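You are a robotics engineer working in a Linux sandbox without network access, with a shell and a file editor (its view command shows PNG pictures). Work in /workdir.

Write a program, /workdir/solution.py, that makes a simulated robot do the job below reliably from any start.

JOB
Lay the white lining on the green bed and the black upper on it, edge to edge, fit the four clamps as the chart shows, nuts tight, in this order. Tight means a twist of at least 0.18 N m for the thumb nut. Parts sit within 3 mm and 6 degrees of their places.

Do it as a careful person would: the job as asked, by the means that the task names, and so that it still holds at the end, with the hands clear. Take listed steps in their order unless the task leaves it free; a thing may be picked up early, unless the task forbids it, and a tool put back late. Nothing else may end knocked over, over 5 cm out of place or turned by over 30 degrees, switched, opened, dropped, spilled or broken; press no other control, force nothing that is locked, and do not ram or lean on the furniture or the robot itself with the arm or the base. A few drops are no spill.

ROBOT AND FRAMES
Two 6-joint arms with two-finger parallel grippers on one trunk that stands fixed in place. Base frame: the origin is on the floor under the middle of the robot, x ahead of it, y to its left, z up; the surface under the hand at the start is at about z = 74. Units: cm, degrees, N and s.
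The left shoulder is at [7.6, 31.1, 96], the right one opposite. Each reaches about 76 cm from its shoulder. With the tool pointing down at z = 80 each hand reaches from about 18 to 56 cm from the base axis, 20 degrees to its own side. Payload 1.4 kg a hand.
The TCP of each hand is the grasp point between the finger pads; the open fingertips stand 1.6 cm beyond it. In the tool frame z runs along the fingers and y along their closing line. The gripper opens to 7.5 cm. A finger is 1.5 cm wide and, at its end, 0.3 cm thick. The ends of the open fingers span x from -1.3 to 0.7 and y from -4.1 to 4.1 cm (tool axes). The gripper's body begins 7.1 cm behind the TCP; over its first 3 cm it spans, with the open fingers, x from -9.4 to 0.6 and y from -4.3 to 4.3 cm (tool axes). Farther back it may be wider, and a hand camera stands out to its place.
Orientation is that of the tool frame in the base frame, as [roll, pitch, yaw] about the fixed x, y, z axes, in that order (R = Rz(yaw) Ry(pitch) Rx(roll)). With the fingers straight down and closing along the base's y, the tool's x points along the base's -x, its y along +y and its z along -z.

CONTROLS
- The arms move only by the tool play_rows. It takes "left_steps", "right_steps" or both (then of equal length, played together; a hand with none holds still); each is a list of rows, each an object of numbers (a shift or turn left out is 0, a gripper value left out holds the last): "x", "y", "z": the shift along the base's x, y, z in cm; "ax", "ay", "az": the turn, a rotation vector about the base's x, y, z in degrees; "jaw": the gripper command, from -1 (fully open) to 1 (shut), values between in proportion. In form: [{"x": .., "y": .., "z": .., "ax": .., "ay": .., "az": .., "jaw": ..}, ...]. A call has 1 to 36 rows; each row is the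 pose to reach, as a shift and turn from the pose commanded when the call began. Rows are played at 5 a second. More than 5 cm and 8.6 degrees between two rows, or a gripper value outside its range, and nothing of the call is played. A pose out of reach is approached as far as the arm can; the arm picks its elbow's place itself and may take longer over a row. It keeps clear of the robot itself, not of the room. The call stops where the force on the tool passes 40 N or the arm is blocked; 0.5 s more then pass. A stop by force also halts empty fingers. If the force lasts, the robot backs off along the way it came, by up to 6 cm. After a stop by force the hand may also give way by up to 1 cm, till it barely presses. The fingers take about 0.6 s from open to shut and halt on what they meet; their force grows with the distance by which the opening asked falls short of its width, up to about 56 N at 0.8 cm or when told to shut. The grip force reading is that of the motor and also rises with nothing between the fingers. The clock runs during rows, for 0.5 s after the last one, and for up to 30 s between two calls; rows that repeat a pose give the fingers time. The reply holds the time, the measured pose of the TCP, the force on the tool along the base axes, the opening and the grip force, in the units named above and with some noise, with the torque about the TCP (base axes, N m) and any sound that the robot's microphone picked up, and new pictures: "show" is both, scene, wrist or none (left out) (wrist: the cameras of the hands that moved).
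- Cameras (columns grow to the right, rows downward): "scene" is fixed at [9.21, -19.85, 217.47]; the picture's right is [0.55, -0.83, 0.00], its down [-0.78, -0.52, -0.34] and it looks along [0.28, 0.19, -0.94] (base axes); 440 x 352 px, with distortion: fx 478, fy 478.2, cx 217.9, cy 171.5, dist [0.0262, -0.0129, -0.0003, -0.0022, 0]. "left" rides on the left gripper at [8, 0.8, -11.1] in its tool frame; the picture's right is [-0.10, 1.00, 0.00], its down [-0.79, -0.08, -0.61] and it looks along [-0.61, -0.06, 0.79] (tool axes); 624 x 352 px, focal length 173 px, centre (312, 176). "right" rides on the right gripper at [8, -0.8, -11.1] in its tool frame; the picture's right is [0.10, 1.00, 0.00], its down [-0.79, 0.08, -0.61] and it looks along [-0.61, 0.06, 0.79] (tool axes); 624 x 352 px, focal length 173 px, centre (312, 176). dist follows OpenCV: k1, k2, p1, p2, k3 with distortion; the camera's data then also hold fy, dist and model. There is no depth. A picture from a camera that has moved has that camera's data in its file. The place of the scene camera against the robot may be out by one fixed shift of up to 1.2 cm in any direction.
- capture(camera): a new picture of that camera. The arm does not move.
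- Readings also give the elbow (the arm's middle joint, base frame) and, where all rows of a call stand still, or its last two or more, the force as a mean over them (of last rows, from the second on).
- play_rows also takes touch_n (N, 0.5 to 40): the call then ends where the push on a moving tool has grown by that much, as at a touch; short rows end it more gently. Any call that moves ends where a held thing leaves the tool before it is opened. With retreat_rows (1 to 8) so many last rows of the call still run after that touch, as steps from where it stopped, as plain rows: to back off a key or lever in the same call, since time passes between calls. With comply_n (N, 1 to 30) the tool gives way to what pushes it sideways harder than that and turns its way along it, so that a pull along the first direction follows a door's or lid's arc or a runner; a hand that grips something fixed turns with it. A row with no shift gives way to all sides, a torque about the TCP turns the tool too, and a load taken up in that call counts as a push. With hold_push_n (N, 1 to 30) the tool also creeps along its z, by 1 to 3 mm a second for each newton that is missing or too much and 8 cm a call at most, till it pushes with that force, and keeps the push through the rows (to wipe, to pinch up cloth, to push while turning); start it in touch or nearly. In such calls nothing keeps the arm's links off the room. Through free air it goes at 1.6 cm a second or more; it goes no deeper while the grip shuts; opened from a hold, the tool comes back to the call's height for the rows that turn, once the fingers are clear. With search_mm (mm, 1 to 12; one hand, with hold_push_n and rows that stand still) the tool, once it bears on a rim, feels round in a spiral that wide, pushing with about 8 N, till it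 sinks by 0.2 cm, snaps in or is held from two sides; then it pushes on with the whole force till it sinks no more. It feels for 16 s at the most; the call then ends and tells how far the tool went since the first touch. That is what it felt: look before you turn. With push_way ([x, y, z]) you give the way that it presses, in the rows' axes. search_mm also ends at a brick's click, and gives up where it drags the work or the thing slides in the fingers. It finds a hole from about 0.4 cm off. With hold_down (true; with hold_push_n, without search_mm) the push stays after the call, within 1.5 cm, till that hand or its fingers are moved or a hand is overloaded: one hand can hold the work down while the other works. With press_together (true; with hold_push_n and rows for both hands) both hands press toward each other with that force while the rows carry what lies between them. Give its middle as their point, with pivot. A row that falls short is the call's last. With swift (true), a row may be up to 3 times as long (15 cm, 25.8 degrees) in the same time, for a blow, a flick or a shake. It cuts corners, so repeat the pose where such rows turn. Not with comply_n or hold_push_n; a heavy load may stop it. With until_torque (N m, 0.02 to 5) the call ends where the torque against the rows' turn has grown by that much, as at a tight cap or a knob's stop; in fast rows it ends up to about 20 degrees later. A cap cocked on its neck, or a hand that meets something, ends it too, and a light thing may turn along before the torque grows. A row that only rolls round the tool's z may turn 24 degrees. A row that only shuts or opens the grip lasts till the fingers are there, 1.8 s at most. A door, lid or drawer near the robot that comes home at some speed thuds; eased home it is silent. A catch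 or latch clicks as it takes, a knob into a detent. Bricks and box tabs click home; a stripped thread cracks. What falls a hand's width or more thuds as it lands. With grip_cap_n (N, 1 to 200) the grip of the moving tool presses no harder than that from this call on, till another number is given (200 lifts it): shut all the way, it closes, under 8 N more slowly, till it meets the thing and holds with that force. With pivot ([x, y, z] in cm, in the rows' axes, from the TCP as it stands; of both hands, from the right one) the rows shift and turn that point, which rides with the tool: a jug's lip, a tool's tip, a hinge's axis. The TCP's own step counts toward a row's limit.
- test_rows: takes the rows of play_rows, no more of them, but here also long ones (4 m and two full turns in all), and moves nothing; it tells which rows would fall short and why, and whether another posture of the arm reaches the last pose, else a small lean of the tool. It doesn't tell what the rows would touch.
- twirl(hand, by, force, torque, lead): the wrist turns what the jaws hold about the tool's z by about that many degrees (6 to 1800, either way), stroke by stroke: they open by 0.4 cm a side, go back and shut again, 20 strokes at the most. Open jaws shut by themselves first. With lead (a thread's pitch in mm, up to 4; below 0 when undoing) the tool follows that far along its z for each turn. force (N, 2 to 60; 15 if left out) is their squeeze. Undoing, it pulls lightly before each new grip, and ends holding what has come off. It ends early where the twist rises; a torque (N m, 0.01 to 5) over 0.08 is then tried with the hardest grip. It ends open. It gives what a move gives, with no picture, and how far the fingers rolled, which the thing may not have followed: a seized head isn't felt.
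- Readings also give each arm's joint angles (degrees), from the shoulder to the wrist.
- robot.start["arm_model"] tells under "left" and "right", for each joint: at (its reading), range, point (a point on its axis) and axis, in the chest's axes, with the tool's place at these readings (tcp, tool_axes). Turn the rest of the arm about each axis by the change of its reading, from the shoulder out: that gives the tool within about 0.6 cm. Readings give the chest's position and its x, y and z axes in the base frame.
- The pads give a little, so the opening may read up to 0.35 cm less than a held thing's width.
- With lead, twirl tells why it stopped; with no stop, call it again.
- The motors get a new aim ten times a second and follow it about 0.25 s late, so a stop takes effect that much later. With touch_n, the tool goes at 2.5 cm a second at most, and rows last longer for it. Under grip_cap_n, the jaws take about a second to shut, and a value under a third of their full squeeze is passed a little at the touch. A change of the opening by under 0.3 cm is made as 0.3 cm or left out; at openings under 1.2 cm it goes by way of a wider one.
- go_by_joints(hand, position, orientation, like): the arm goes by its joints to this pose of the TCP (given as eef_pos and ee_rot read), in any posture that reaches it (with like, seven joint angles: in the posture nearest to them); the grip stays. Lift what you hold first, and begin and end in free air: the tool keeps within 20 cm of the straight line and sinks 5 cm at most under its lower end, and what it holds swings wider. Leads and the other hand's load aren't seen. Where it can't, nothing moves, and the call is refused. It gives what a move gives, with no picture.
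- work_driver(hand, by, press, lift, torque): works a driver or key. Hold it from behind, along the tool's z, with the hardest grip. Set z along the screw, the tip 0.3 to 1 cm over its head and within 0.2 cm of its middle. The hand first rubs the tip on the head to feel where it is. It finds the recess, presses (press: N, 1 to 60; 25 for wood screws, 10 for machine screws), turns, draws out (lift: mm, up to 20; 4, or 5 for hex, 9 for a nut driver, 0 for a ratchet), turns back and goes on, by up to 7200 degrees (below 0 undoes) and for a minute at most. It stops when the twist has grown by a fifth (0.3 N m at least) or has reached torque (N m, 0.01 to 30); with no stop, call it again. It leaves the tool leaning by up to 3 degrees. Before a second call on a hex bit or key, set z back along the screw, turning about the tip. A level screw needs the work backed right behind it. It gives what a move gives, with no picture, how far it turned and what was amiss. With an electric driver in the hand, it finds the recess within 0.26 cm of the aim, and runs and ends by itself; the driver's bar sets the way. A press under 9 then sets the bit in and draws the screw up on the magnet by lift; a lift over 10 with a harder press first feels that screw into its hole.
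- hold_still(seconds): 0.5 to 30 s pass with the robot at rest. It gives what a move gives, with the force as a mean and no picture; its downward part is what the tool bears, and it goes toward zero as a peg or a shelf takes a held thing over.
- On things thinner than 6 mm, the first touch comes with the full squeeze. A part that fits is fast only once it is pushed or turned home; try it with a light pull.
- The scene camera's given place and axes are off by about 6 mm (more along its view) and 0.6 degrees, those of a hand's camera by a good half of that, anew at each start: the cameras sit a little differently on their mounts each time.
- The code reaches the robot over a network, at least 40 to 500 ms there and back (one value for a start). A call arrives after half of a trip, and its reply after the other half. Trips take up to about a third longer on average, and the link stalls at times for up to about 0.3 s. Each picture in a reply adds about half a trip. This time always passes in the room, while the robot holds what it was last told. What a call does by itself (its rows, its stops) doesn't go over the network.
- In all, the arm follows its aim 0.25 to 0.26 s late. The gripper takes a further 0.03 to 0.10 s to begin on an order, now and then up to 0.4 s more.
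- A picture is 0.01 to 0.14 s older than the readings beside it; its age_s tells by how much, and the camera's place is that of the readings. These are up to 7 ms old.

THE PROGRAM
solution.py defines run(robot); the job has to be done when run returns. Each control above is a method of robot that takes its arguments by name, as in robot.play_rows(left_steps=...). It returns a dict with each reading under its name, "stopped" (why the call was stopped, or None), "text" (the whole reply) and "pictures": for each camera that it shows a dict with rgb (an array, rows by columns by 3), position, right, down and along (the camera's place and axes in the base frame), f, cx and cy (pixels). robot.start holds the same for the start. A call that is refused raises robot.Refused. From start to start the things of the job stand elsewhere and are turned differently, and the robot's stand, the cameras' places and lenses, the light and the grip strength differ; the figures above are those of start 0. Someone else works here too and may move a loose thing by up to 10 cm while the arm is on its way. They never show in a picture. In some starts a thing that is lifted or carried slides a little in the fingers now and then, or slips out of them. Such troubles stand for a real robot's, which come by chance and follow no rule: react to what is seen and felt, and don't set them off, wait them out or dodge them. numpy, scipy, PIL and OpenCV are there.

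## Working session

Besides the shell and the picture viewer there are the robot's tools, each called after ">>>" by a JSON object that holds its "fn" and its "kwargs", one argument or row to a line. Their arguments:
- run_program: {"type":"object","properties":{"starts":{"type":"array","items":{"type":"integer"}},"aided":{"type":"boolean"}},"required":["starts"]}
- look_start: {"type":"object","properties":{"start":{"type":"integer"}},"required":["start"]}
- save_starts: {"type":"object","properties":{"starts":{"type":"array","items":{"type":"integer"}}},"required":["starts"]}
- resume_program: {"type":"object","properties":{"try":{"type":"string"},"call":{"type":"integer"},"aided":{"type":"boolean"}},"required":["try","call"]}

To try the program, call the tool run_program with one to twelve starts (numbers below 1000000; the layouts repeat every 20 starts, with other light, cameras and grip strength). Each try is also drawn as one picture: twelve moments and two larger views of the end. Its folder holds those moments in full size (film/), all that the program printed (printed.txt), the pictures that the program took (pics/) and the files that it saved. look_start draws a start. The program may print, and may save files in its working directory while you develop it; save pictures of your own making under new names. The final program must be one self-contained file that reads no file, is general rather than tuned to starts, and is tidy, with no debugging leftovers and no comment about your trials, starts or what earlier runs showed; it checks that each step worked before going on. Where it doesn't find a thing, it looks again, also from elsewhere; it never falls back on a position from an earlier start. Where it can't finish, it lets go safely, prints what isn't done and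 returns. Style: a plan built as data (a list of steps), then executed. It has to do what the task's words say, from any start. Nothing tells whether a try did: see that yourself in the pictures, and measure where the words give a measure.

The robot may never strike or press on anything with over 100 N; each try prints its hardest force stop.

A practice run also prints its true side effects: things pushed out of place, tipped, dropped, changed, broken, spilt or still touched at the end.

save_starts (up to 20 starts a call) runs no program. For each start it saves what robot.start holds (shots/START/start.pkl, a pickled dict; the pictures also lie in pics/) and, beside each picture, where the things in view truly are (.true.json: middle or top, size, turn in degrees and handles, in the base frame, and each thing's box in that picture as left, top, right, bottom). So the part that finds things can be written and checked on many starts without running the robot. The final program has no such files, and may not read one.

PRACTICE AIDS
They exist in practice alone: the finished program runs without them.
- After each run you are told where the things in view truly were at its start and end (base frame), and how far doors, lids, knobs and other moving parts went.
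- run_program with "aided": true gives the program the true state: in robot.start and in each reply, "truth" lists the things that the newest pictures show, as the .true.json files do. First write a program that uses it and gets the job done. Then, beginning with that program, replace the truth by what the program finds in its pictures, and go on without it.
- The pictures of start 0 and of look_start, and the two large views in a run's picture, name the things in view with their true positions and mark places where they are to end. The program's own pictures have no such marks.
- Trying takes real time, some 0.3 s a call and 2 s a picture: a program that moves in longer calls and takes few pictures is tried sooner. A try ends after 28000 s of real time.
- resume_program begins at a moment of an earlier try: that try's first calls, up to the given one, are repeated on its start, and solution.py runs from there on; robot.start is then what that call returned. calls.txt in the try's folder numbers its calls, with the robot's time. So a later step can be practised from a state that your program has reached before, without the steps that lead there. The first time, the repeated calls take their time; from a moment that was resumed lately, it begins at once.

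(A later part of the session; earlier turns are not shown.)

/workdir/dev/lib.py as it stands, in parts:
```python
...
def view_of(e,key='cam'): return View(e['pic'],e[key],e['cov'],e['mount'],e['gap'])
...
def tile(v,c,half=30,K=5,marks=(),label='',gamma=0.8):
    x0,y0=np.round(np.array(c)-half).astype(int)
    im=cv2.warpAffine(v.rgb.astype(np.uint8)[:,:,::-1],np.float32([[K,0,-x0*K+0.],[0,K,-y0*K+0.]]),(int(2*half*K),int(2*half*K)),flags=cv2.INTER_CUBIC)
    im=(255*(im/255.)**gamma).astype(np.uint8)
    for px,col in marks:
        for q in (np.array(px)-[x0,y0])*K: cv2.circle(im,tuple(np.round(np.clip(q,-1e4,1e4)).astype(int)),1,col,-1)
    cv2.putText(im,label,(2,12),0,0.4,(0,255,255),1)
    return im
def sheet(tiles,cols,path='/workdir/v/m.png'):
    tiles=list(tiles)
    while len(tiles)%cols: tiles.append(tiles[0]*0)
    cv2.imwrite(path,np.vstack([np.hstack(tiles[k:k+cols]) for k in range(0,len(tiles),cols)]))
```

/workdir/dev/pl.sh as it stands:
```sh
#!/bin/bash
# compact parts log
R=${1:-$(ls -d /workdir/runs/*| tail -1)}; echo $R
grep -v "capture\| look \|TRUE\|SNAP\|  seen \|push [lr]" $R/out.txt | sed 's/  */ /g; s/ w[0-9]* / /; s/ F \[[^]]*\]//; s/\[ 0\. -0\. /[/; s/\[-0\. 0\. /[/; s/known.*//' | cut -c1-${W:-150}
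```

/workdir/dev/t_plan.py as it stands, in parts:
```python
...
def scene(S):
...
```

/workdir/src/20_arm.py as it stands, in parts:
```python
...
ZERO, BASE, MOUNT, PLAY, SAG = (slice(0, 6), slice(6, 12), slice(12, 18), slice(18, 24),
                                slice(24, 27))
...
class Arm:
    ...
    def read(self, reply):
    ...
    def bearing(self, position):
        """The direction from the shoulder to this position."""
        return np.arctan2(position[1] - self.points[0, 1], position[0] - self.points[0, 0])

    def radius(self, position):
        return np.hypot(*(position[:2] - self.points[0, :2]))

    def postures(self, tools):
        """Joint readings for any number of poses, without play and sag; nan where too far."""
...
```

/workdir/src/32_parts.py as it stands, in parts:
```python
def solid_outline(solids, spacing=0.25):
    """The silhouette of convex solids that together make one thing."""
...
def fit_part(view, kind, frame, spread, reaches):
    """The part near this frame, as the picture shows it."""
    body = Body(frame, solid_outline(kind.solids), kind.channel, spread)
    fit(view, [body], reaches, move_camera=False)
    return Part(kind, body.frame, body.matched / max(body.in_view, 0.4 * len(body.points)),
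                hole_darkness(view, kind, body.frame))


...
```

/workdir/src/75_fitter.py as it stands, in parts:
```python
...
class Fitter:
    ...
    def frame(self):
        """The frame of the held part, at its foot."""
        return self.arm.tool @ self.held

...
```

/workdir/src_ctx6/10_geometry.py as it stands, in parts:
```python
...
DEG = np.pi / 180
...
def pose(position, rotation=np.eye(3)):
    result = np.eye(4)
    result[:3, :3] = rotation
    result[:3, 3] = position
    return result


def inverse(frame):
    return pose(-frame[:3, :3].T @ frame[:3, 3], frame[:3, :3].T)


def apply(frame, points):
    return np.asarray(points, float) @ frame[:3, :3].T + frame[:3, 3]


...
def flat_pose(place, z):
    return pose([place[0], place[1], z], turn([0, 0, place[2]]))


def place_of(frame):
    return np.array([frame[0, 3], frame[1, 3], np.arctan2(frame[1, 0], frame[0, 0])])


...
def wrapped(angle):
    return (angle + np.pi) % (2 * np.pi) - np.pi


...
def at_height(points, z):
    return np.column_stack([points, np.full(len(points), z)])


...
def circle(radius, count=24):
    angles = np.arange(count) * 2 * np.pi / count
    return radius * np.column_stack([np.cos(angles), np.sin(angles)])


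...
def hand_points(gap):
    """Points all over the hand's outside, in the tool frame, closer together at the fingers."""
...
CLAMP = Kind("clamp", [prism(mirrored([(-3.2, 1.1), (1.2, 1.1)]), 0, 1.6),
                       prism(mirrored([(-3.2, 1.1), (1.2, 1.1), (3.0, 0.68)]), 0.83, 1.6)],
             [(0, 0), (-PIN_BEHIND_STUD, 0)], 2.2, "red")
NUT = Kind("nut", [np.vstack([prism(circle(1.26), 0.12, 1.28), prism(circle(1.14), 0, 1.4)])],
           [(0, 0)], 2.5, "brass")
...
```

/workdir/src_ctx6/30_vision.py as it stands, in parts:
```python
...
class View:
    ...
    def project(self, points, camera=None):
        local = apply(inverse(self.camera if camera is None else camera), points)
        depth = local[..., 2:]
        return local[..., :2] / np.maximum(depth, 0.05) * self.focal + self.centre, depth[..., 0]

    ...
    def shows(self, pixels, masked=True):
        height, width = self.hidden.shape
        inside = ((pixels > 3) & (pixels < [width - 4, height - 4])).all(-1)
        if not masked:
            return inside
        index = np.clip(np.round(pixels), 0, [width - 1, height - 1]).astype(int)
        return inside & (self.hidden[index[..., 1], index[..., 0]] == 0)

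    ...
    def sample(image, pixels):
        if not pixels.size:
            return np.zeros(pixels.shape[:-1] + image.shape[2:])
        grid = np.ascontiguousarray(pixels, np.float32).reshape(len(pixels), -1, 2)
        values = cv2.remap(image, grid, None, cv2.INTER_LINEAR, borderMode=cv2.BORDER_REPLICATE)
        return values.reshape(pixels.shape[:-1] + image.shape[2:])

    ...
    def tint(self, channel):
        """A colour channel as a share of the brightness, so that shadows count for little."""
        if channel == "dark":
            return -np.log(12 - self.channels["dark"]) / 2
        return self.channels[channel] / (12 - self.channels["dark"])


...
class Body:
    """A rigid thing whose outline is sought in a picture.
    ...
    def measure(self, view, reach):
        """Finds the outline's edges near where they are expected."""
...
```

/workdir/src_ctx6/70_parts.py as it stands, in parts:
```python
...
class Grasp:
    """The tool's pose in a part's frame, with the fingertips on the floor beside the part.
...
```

```bash
cd /workdir; dev/pl.sh | tail -22 | cut -c1-110; cat > dev/t_held.py <<'E'
exec(open('/workdir/dev/lib.py').read())
T=[]
for R in sys.argv[1:]:
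  for e in pickle.load(open(R+'/views.pkl','rb')):
    if e.get('held'):
        v=view_of(e);kind=CLAMP if e['kind']=='clamp' else NUT
        v.camera=e['grasp']@v.mount
        spread=np.array([0.7,0.1,0.01,0,0,2*DEG*(kind is CLAMP)])
        p=max((fit_part(v,kind,pose([x,0,0]),spread,(6,4,3,2,2)) for x in (0,-0.5,0.5)),key=lambda p:p.match)
        b=Body(p.frame,solid_outline(kind.solids),kind.channel);b.measure(v,2)
        px=v.project(apply(p.frame,b.points))[0]
        if kind is NUT or p.match<0.7: T.append(tile(v,px.mean(0),30,4,[(px[b.visible],(0,255,0)),(b.found[b.good],(255,0,255))],'%d m%.2f x%.2f n%d/%d'%(e['n'],p.match,p.frame[0,3],b.visible.sum(),len(px))))
sheet(T[:24],6)
E
python3 dev/t_held.py runs/056_start1
```

```text
502 t1201 swing True [-0.09 0.13 2.17] yaw -55 Mz 0.1 gap 2.49 55.7
504 t1209 swing True [-0.01 0.01 2.27] yaw -55 Mz 0.09 gap 2.44 54.4
506 t1215 swing True [-0.04 0.06 2.23] yaw -55 Mz 0.14 gap 2.41 49.0
508 t1223 swing True [ 0.04 -0.01 2.13] yaw -55 Mz 0.1 gap 2.41 49.1
510 t1230 swing True [-0.08 0.07 2.23] yaw -54 Mz 0.1 gap 2.41 49.5
512 t1237 swing True [0.06 0.04 2.34] yaw -55 Mz 0.08 gap 2.41 54.6
514 t1244 swing True [-0.04 0.03 2.2 ] yaw -55 Mz 0.09 gap 2.44 55.4
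516 t1252 swing True [-0.05 0.04 2.2 ] yaw -54 Mz 0.11 gap 2.46 55.9
518 t1260 swing True [-0.23 0.26 2.3 ] yaw -54 Mz 0.12 gap 2.46 56.0
520 t1267 swing True [0.02 0.03 2.2 ] yaw -55 Mz 0.08 gap 2.49 55.9
522 t1275 swing True [-0.27 0.26 2.18] yaw -54 Mz 0.18 gap 2.38 52.1
 ! 524 play_rows stopped in row 4 (right hand): the torque grew by the amount asked; the commanded pose is now
524 t1280 swing False [ 0.08 -0.32 2.34] yaw 109 Mz -0.17 gap 2.41 43.1
528 t1285 twist -6 [-0.01 -0.15 2.12] yaw 80 Mz 0.4 gap 2.49 56.8
529 t1287 twist -6 [ 0.01 -0.14 2.13] yaw 76 Mz 0.25 gap 2.46 56.6
530 t1288 twist -6 [-0.04 -0.18 2.15] yaw 71 Mz 0.16 gap 2.41 57.3
531 t1289 twist -6 [-0.06 -0.1 2.17] yaw 67 Mz 0.19 gap 2.38 57.2
532 t1291 twist -6 [ 0.02 -0.19 2.17] yaw 64 Mz 0.46 gap 2.38 56.4
533 t1292 twist -6 [ 0.01 -0.21 2.17] yaw 62 Mz 0.63 gap 2.38 56.6
536 t1296 FITTED nut 1
 seat est-true [ 0.05 0.02 -0.03] true at [-8.8 -8.02 76.4 ] tilt 0
END 536 t1296 w1613
```

View /workdir/v/m.png

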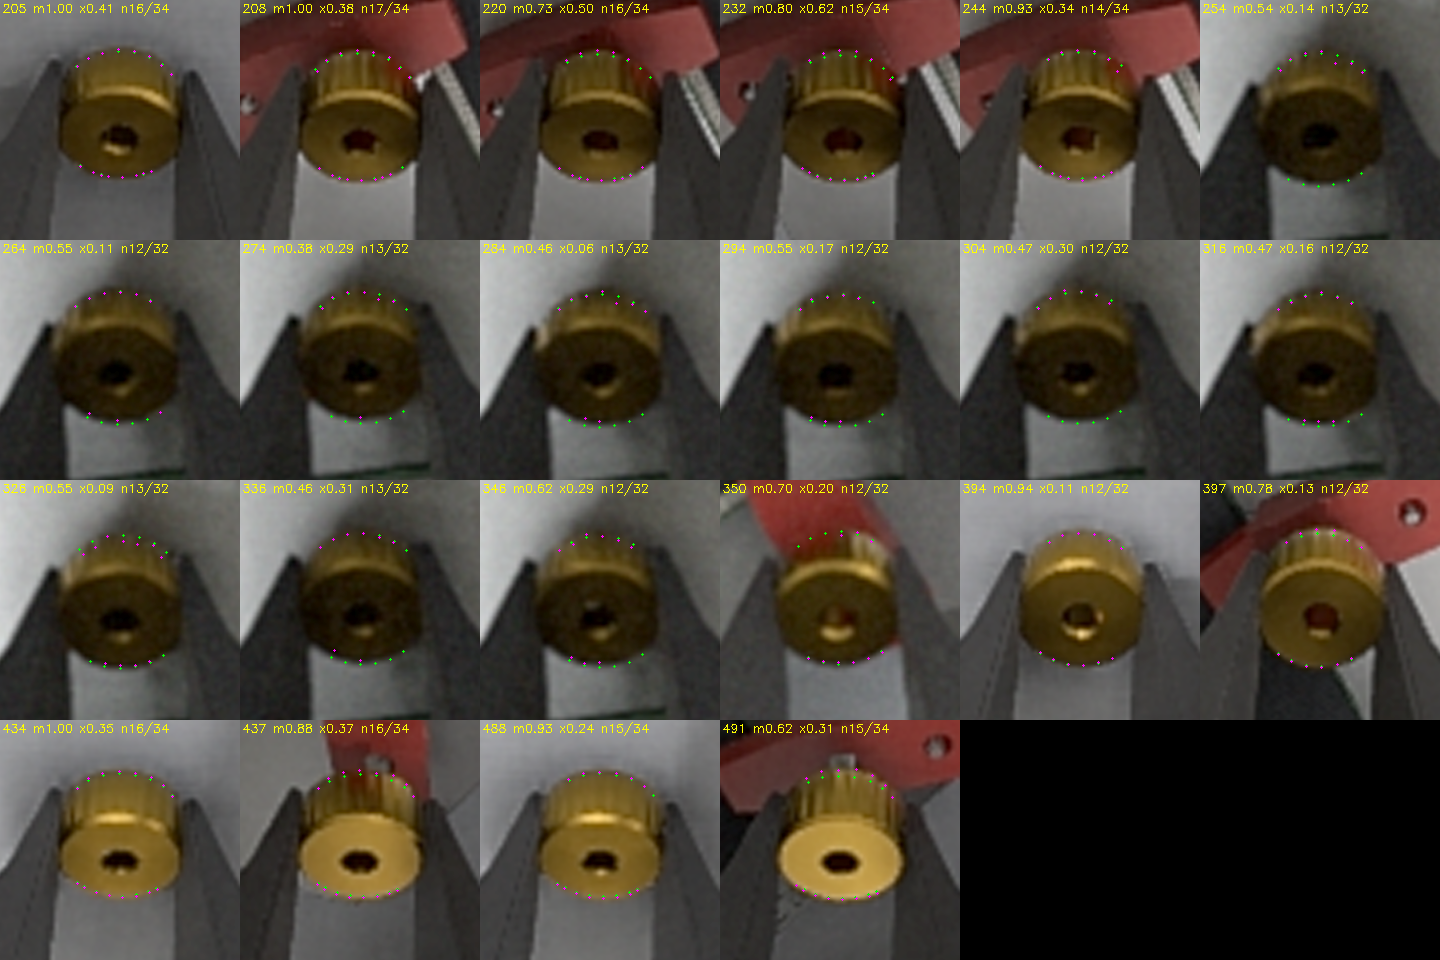

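```bash
cd /workdir; cat > dev/t_held2.py <<'E'
exec(open('/workdir/dev/lib.py').read())
T=[]
for R in sys.argv[1:]:
  for e in pickle.load(open(R+'/views.pkl','rb')):
    if e.get('held') and e['kind']=='nut':
        v=view_of(e);kind=NUT
        tool=v.tool
        v.camera=e['grasp']@v.mount
        xs=np.arange(-1,1.01,0.02)
        ang=np.arange(-40,41,5)*DEG
        d=np.column_stack([np.cos(ang),np.sin(ang)])
        def samp(ch,r,z,d=d):
            pts=at_height(d*r,z)[None]+xs[:,None,None]*[1,0,0]
            px=v.project(pts)[0]
            return v.sample(ch,px),v.shows(px)
        res=[]
        for name in ('brass','warm'):
            a,_=samp(v.channels[name],1.2-0.12,1.34);b,s=samp(v.channels[name],1.2+0.12,1.34)
            sc=((a-b)*s).sum(1)/np.maximum(s.sum(1),6);res.append('%s %.2f (%.0f)'%(name,xs[sc.argmax()],sc.max()))
        a,_=samp(v.rgb,1.2-0.12,1.34);b,s=samp(v.rgb,1.2+0.12,1.34)
        sc=np.linalg.norm(((a-b)*s[...,None]).sum(1),axis=-1)/np.maximum(s.sum(1),6);res.append('rgb %.2f (%.0f)'%(xs[sc.argmax()],sc.max()))
        t=np.clip(v.tint('brass'),0,0.4)
        a,_=samp(t,1.2-0.15,1.34);b,s=samp(t,1.2+0.15,1.34)
        sc=((a-b)*s).sum(1)/np.maximum(s.sum(1),6);res.append('tint %.2f (%.2f)'%(xs[sc.argmax()],sc.max()))
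        c=circle(1,16);ch=v.channels['brass']
        sc=(samp(ch,0.55,1.4,c)[0].mean(1)-samp(ch,0.2,1.4,c)[0].mean(1));res.append('hole %.2f (%.0f)'%(xs[sc.argmax()],sc.max()))
        ts=[t for t in e['truth'] if 'thumb' in t['name']]
        W=e['pallet']@inverse(flat_pose(e['P'],0))
        q=min((apply(e['grasp']@inverse(tool)@W,np.array(t['centre'])-[0,0,0.7]) for t in ts),key=np.linalg.norm)
        print(e['n'],e['side'][0],*res,'true',q)
E
python3 dev/t_held2.py runs/056_start1
```

```text
205 r brass 0.40 (18) warm 0.42 (22) rgb 0.48 (49) tint 0.48 (0.37) hole 0.28 (24) true [0.09 0.08 0.24]
208 r brass 0.40 (24) warm 0.40 (29) rgb 0.46 (104) tint 0.44 (0.35) hole 0.32 (27) true [0.22 0.15 0.14]
220 r brass 0.52 (22) warm 0.52 (28) rgb 0.58 (97) tint 0.58 (0.35) hole 0.46 (24) true [0.46 0.08 0.18]
232 r brass 0.64 (20) warm 0.66 (25) rgb 0.70 (94) tint 0.70 (0.35) hole 0.54 (19) true [ 0.42 -0.01  0.34]
244 r brass 0.34 (24) warm 0.36 (30) rgb 0.40 (103) tint 0.42 (0.36) hole 0.26 (22) true [ 0.42 -0.    0.09]
254 l brass 0.10 (7) warm 0.06 (10) rgb 0.12 (90) tint 0.08 (0.35) hole 0.00 (12) true [-0.06 -0.04  0.13]
264 l brass 0.02 (9) warm 0.00 (11) rgb 0.10 (83) tint 0.04 (0.35) hole -0.08 (13) true [-0.08 -0.11  0.13]
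274 l brass 0.16 (9) warm 0.14 (11) rgb 0.22 (94) tint 0.16 (0.36) hole 0.12 (13) true [ 0.12 -0.1   0.13]
284 l brass -0.10 (8) warm -0.08 (11) rgb 0.02 (87) tint -0.02 (0.36) hole -0.16 (14) true [-0.17 -0.09  0.13]
294 l brass 0.06 (9) warm 0.06 (12) rgb 0.12 (91) tint 0.08 (0.35) hole 0.00 (13) true [ 0.07 -0.03  0.12]
304 l brass 0.18 (8) warm 0.16 (10) rgb 0.24 (90) tint 0.18 (0.35) hole 0.10 (13) true [ 0.15 -0.04  0.12]
316 l brass 0.06 (9) warm 0.04 (12) rgb 0.12 (89) tint 0.08 (0.36) hole -0.06 (14) true [ 0.04 -0.04  0.14]
326 l brass 0.06 (10) warm 0.06 (13) rgb 0.14 (95) tint 0.10 (0.36) hole 0.02 (15) true [ 0.07 -0.04  0.14]
336 l brass 0.20 (8) warm 0.20 (10) rgb 0.32 (86) tint 0.22 (0.35) hole 0.14 (11) true [ 0.2  -0.    0.11]
346 l brass 0.20 (9) warm 0.18 (12) rgb 0.26 (95) tint 0.20 (0.36) hole 0.12 (13) true [ 0.17 -0.03  0.12]
350 l brass 0.20 (15) warm 0.20 (18) rgb 0.26 (111) tint 0.20 (0.39) hole -0.60 (11) true [0.24 0.1  0.08]
394 r brass 0.10 (17) warm 0.10 (21) rgb 0.18 (71) tint 0.16 (0.38) hole 0.00 (21) true [-0.12 -0.18  0.28]
397 r brass 0.18 (21) warm 0.18 (26) rgb -0.84 (31) tint 0.26 (0.37) hole 0.02 (23) true [0.07 0.12 0.11]
434 r brass 0.40 (32) warm 0.42 (40) rgb -0.58 (50) tint 0.50 (0.32) hole 0.28 (48) true [ 0.09 -0.23  0.18]
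437 r brass 0.42 (35) warm 0.42 (45) rgb 0.44 (66) tint 0.56 (0.31) hole 0.34 (61) true [ 0.14 -0.02  0.05]
488 r brass 0.30 (32) warm 0.30 (40) rgb -0.70 (50) tint 0.40 (0.33) hole 0.16 (47) true [ 0.01 -0.35  0.31]
491 r brass 0.36 (44) warm 0.36 (54) rgb 0.36 (138) tint 0.54 (0.35) hole 0.22 (77) true [-0.01  0.05  0.09]
```

```bash
cd /workdir; cat dev/t_plan.py; cat dev/layouts.py | head -30; python3 dev/layouts.py | cut -c1-200 | head -30
```

```text
exec(open('/workdir/dev/lib.py').read())
class Fake:
    def __init__(s,kind,frame): s.kind,s.frame,s.sure=kind,frame,True
    position=Part.position;is_at=Part.is_at
class R: pass
def scene(S):
    r=R();r.start=pickle.load(open(f'/workdir/shots/{S}/start.pkl','rb'))
    b=Bench(Rig(r));d={}
    for f in glob.glob(f'/workdir/shots/{S}/pics/*.true.json'):
        j=json.load(open(f)); j=j if isinstance(j,list) else j.get('things',j)
        for t in j: d[(t['name'],tuple(np.round(t['centre'][:2])))]=t
    c=[t for t in d.values() if 'lining' in t['name']][0]['centre'];b.pallet=pose([c[0]+2.5,c[1]-31.48,0])
    b.chart=b.pallet@pose([24,0,74])
    for t in d.values():
        if 'finger clamp' in t['name']: b.loose.append(Fake(CLAMP,true_frame(t)))
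        if 'thumb nut' in t['name']: b.loose.append(Fake(NUT,true_frame(t)))
    return b
def gname(g):
    t=g.tool;return 'y%.0fp%.0f%s'%(yaw_of(t)/DEG,np.arcsin(t[:2,2]@[np.cos(yaw_of(t)),np.sin(yaw_of(t))])/DEG,'' if np.allclose(g.tool,g.before) else 's%.0f'%(wrapped(yaw_of(g.before)-yaw_of(t))/DEG))
if __name__=='__main__':
  for S in map(int,sys.argv[1:]):
    b=scene(S);line='%d '%S;t0=time.time();n=0
    for kind in (CLAMP,NUT):
        for i in (2,3,0,1):
            line+=' |%s%d'%(kind.name[0],i)
            for k in range(4):
                pl=Planner(b,kind,i);m=pl.best_move();n+=1
                if m is None: line+=' NONE';break
                line+=' %s:%s'%(m.arm.side[0],gname(m.grasp));b.loose.remove(m.part)
                if m.rest is None:
                    b.fitted.append((kind,i))
                    if kind is NUT: line+='[%.0f]'%(np.subtract(*pl.stroke(m.arm,m.grasp.tool))/DEG)
                    break
                q=apply(inverse(b.pallet),m.rest[:3,3]);line+='>(%.0f,%.0f)'%(q[0],q[1]);b.loose.append(Fake(kind,m.rest))
    print(line,'n',n,'%.1fs each'%((time.time()-t0)/n),flush=True)
import json,glob,numpy as np
for S in range(20):
    d={}
    for f in glob.glob(f'shots/{S}/pics/*.true.json'):
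        j=json.load(open(f)); j=j if isinstance(j,list) else j.get('things',j)
        for t in j: d[(t['name'],tuple(np.round(t['centre'][:2])))]=t
    c=[t for t in d.values() if 'lining' in t['name']][0]['centre'];P=(c[0]+2.5,c[1]-31.48)
    s='%2d P(%.0f,%.0f) '%(S,*P)
    for t in d.values():
        x,y=t['centre'][:2]
        r=[np.hypot(x-6,y-k*30) for k in(1,-1)];k=int(np.argmin(r));b=np.degrees(np.arctan2(y-(30,-30)[k],x-6))
        if 'clamp' in t['name']:
            yaw=t.get('turn',t.get('yaw_deg',t.get('yaw')));
            s+=' C(%.0f,%.0f)%s%.0f/%+.0f'%(x,y,'LR'[k],r[k],(yaw+180-b+180)%360-180)
    for t in d.values():
        x,y=t['centre'][:2]
        r=[np.hypot(x-6,y-k*30) for k in(1,-1)];k=int(np.argmin(r))
        if 'nut' in t['name']: s+=' N(%.0f,%.0f)%s%.0f'%(x,y,'LR'[k],r[k])
    print(s)
 0 P(43,-0)  C(56,38)L50/+88 C(68,33)L62/+35 C(62,7)L61/-14 C(55,22)L49/+136 N(56,-24)R50 N(60,-45)R56 N(65,-9)R62 N(52,-35)R46
 1 P(33,-0)  C(63,26)L58/+163 C(52,20)L48/-105 C(52,8)L51/-168 C(45,30)L39/+123 N(42,-22)R37 N(51,-6)R51 N(44,-38)R39 N(55,-39)R50
 2 P(43,-10)  C(60,-1)R61/+47 C(54,19)L49/-5 C(75,24)L69/-107 C(58,12)L55/-150 N(69,-46)R65 N(56,-30)R50 N(54,-52)R53 N(60,-22)R54
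 3 P(43,-0)  C(58,8)L56/-96 C(53,32)L47/-82 C(76,34)L71/+116 C(63,35)L57/+83 N(39,-47)R37 N(58,-18)R53 N(60,-32)R54 N(54,-37)R49
 4 P(33,-10)  C(51,14)L48/+144 C(46,7)L47/-174 C(49,-0)R53/-59 C(52,26)L47/+178 N(53,-43)R49 N(43,-50)R42 N(45,-32)R39 N(45,-44)R41
 5 P(33,-0)  C(47,28)L41/+24 C(60,34)L54/+137 C(50,12)L48/+5 C(52,35)L46/+34 N(47,-6)R47 N(50,-42)R46 N(49,-30)R43 N(50,-24)R45
 6 P(38,-0)  C(54,27)L48/-23 C(56,4)L57/-80 C(48,30)L42/+83 C(58,13)L55/-68 N(62,-36)R56 N(54,-11)R52 N(58,-28)R53 N(54,-28)R48
 7 P(38,-5)  C(50,18)L45/-171 C(55,12)L52/-9 C(54,28)L48/-20 C(56,-10)R54/+56 N(71,-33)R65 N(56,-38)R50 N(47,-46)R45 N(57,-21)R52
 8 P(33,-10)  C(49,12)L47/+138 C(42,10)L41/+126 C(47,24)L41/+116 C(52,1)L55/-48 N(56,-41)R51 N(46,-54)R46 N(52,-28)R46 N(49,-44)R45
 9 P(38,-0)  C(74,35)L68/+159 C(52,24)L47/-105 C(62,31)L56/+166 C(55,-0)R57/-103 N(46,-20)R42 N(55,-12)R52 N(64,-33)R58 N(56,-19)R51
10 P(33,5)  C(46,27)L41/+119 C(43,37)L38/-133 C(49,16)L46/+97 C(52,42)L48/+5 N(49,2)L52 N(52,-27)R46 N(57,-22)R52 N(49,-45)R46
11 P(33,-10)  C(46,25)L41/+41 C(42,17)L38/+119 C(50,-4)R51/+126 C(49,-25)R44/-159 N(48,-44)R45 N(52,-12)R49 N(49,-49)R47 N(47,-37)R41
12 P(33,-5)  C(58,23)L53/-73 C(48,22)L43/+139 C(51,-2)R53/+166 C(51,14)L48/-53 N(58,-35)R52 N(63,-38)R58 N(49,-15)R45 N(49,-27)R43
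13 P(38,-0)  C(62,17)L57/+80 C(52,17)L48/-165 C(50,40)L45/+2 C(68,36)L63/+54 N(54,-30)R49 N(54,-4)R55 N(55,-11)R53 N(46,-21)R41
14 P(33,-0)  C(54,24)L48/-168 C(63,25)L58/-51 C(48,-5)R48/+146 C(44,26)L38/-56 N(43,-45)R40 N(64,-32)R58 N(49,-34)R43 N(42,-22)R37
15 P(38,-0)  C(48,32)L43/+30 C(52,19)L47/-26 C(62,25)L56/-167 C(54,10)L52/-171 N(53,-16)R49 N(43,-46)R40 N(47,-23)R42 N(54,-24)R48
16 P(33,-0)  C(48,29)L42/-48 C(50,10)L48/+67 C(49,18)L44/+83 C(49,2)L51/+144 N(48,-11)R46 N(40,-44)R37 N(53,-28)R47 N(47,-22)R42
17 P(38,-0)  C(50,41)L45/+116 C(60,29)L54/+64 C(49,32)L43/+149 C(52,16)L48/+154 N(64,-30)R58 N(47,-30)R41 N(52,-7)R52 N(50,-21)R45
18 P(33,-0)  C(52,14)L49/+142 C(50,34)L44/+93 C(61,24)L55/+123 C(46,24)L41/+7 N(48,-5)R49 N(56,-38)R50 N(44,-36)R39 N(49,-15)R46
19 P(33,5)  C(44,27)L38/+44 C(67,32)L61/-97 C(53,32)L47/-109 C(50,17)L46/+68 N(53,-37)R48 N(50,-4)R51 N(43,-23)R38 N(49,-19)R45
```

```bash
cd /workdir; ls shots; cat > dev/t_far.py <<'E'
exec(open('/workdir/dev/t_plan.py').read().split("if __name__")[0])
for S in (3,23,43,2,22,42,9):
    b=scene(S);a=b.arms[0]
    p=max((p for p in b.loose if p.kind is CLAMP),key=lambda p:a.radius(p.position))
    print(S,b.pallet[:2,3],p.position,'r %.1f'%a.radius(p.position),a.points[0],'%.0f'%(wrapped(place_of(p.frame)[2]-a.bearing(p.position))/DEG))
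a.errors[:]=0
for pitch in (0,8,15,22,30,44,50,53,55,58):
    g=Grasp(2.2,0,pitch);rs=np.arange(30,80,0.1)
    T=np.array([pose([a.points[0,0]+r,a.points[0,1],74])@g.tool for r in rs])
    q=a.postures(T);ok=~np.isnan(q[:,0])
    print(pitch,'reach %.1f'%rs[ok].max(),'elbow there %.0f'%(q[ok][-1,2]/DEG),'cam z %.1f'%(apply(T[0],hand_points(4.5))[-30:,2].min()-74),'low',np.sort(apply(T[0],hand_points(4.5))[:,2])[[0,2,4,6]]-74,'elbow at r=45,49,51',q[[150,190,210],2]/DEG)
print(a.links,np.angle(a.links)/DEG,a.wrist_to_tcp)
E
python3 dev/t_far.py
```

```text
0
1
10
11
12
13
14
15
16
17
18
19
2
22
23
3
4
42
43
5
6
7
8
9
3 [42.7  -0.48] [76.35 34.39 74.  ] r 70.5 [ 6.   29.99 91.9 ] 115
23 [42.7  -0.48] [76.35 34.49 74.  ] r 70.5 [ 6.   29.99 91.92] 115
43 [42.7  -0.48] [76.35 34.39 74.  ] r 70.5 [ 6.   29.99 91.91] 115
2 [ 42.7  -10.48] [74.76 23.51 74.  ] r 69.1 [ 5.99 30.02 91.92] -107
22 [ 42.7  -10.48] [74.76 23.51 74.  ] r 69.1 [ 6.   29.99 91.91] -107
42 [ 42.7  -10.48] [74.76 23.51 74.  ] r 69.1 [ 6.   30.01 91.91] -107
9 [37.7  -0.48] [73.5  35.13 74.  ] r 67.7 [ 5.99 29.99 91.92] 159
0 reach 48.6 elbow there 30 cam z 0.0 low [0.04 0.04 0.11 0.19] elbow at r=45,49,51 [59.63   nan   nan]
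8 reach 52.1 elbow there 29 cam z 0.0 low [0.02 0.02 0.18 0.35] elbow at r=45,49,51 [76.46 56.51 41.97]
15 reach 55.2 elbow there 29 cam z 0.0 low [0.   0.   0.24 0.48] elbow at r=45,49,51 [88.56 72.47 62.69]
22 reach 58.3 elbow there 29 cam z -0.0 low [-0.01 -0.01  0.3   0.61] elbow at r=45,49,51 [99.19 85.18 77.21]
30 reach 61.7 elbow there 29 cam z -0.0 low [-0.03 -0.03  0.36  0.75] elbow at r=45,49,51 [109.98  97.44  90.56]
44 reach 67.3 elbow there 29 cam z -0.1 low [-0.07 -0.07  0.44  0.62] elbow at r=45,49,51 [125.77 114.67 108.78]
50 reach 69.4 elbow there 29 cam z -0.1 low [-0.07 -0.07  0.48  0.54] elbow at r=45,49,51 [131.21 120.51 114.88]
53 reach 70.3 elbow there 29 cam z -0.1 low [-0.06 -0.06  0.5   0.51] elbow at r=45,49,51 [133.58 123.06 117.53]
55 reach 70.9 elbow there 29 cam z -0.1 low [-0.06 -0.06  0.08  0.19] elbow at r=45,49,51 [135.02 124.61 119.15]
58 reach 71.8 elbow there 28 cam z -0.8 low [-0.8  -0.63 -0.33 -0.05] elbow at r=45,49,51 [136.95 126.71 121.34]
[ 4.09+2.j   26.4 -0.j   24.5 -6.01j  7.4 +0.01j] [ 26.06  -0.01 -13.77   0.05] [ 4.4   0.01 16.63]
```

```bash
cd /workdir; cat > dev/snapl.py <<'E'
exec(open('/workdir/dev/lib.py').read())
class Upk(pickle.Unpickler):
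    def persistent_load(s,k): return None if k=='ROBOT' else globals()[k]
    def find_class(s,m,n): return globals()[n] if n in globals() and 'run_path' in m or m=='solution' else super().find_class(m,n)
def load(f): return Upk(open(f,'rb')).load()
E
cat > dev/t_far2.py <<'E'
exec(open('/workdir/dev/snapl.py').read())
for f in sorted(glob.glob('/workdir/runs/04[0-6]*/snap1[5-9].pkl')):
    st=load(f);b=st['bench'];line=f.split('/')[-2]
    W=b.pallet@inverse(flat_pose(st['P'],0))
    for a in b.arms:
        g=Grasp(2.2,0,55);rs=np.arange(60,80,0.1)
        T=np.array([W@pose([6+r,30*a.sign,74])@g.tool for r in rs])
        q=a.postures(T);ok=~np.isnan(q[:,0])
        line+=' | reach %.1f %s %s'%(rs[ok].max(),(a.errors[ZERO]/DEG).round(1),a.errors[6:9].round(1))
    print(line)
E
python3 dev/t_far2.py
```

```text
041_start19 | reach 71.1 [ 0.1 -0.  -0.7  1.5 -1.8  0.6] [ 0.5  1.1 -0.5] | reach 71.0 [-0.1  0.3  0.1 -0.3  1.3 -0.5] [-0.8  0.9 -0.3]
041_start2 | reach 69.3 [-0.2 -0.  -1.  -2.9  1.6 -1.4] [-3.2 -1.2 -0.8] | reach 71.0 [ 0.1  0.4  0.9 -0.8 -2.7 -0.2] [ 0.  -1.1 -0.2]
046_start19 | reach 71.2 [ 0.2 -0.1 -0.7  1.6 -1.9  0.7] [ 0.6  1.1 -0.6] | reach 71.1 [-0.1  0.2  0.2 -0.3  1.2 -0.5] [-0.7  0.9 -0.4]
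046_start2 | reach 69.2 [-0.2  0.1 -0.7 -3.5  1.4 -1.7] [-3.3 -1.1 -0.4] | reach 71.1 [ 0.1  0.3  1.  -0.8 -2.6 -0.2] [-0.1 -0.9 -0.3]
046_start3 | reach 71.6 [-0.2  0.4 -0.2  1.6  2.4 -1. ] [-0.3 -1.6 -0.4] | reach 71.4 [0.4 0.3 0.6 0.1 0.4 1.4] [ 1.1 -1.3 -0.2]
046_start4 | reach 71.0 [-0.2  1.  -0.3  0.3  3.  -1.4] [-1.  -1.7 -0.2] | reach 70.9 [ 0.4  0.   0.4 -0.4  0.8  1. ] [ 0.5 -1.  -0.2]
```

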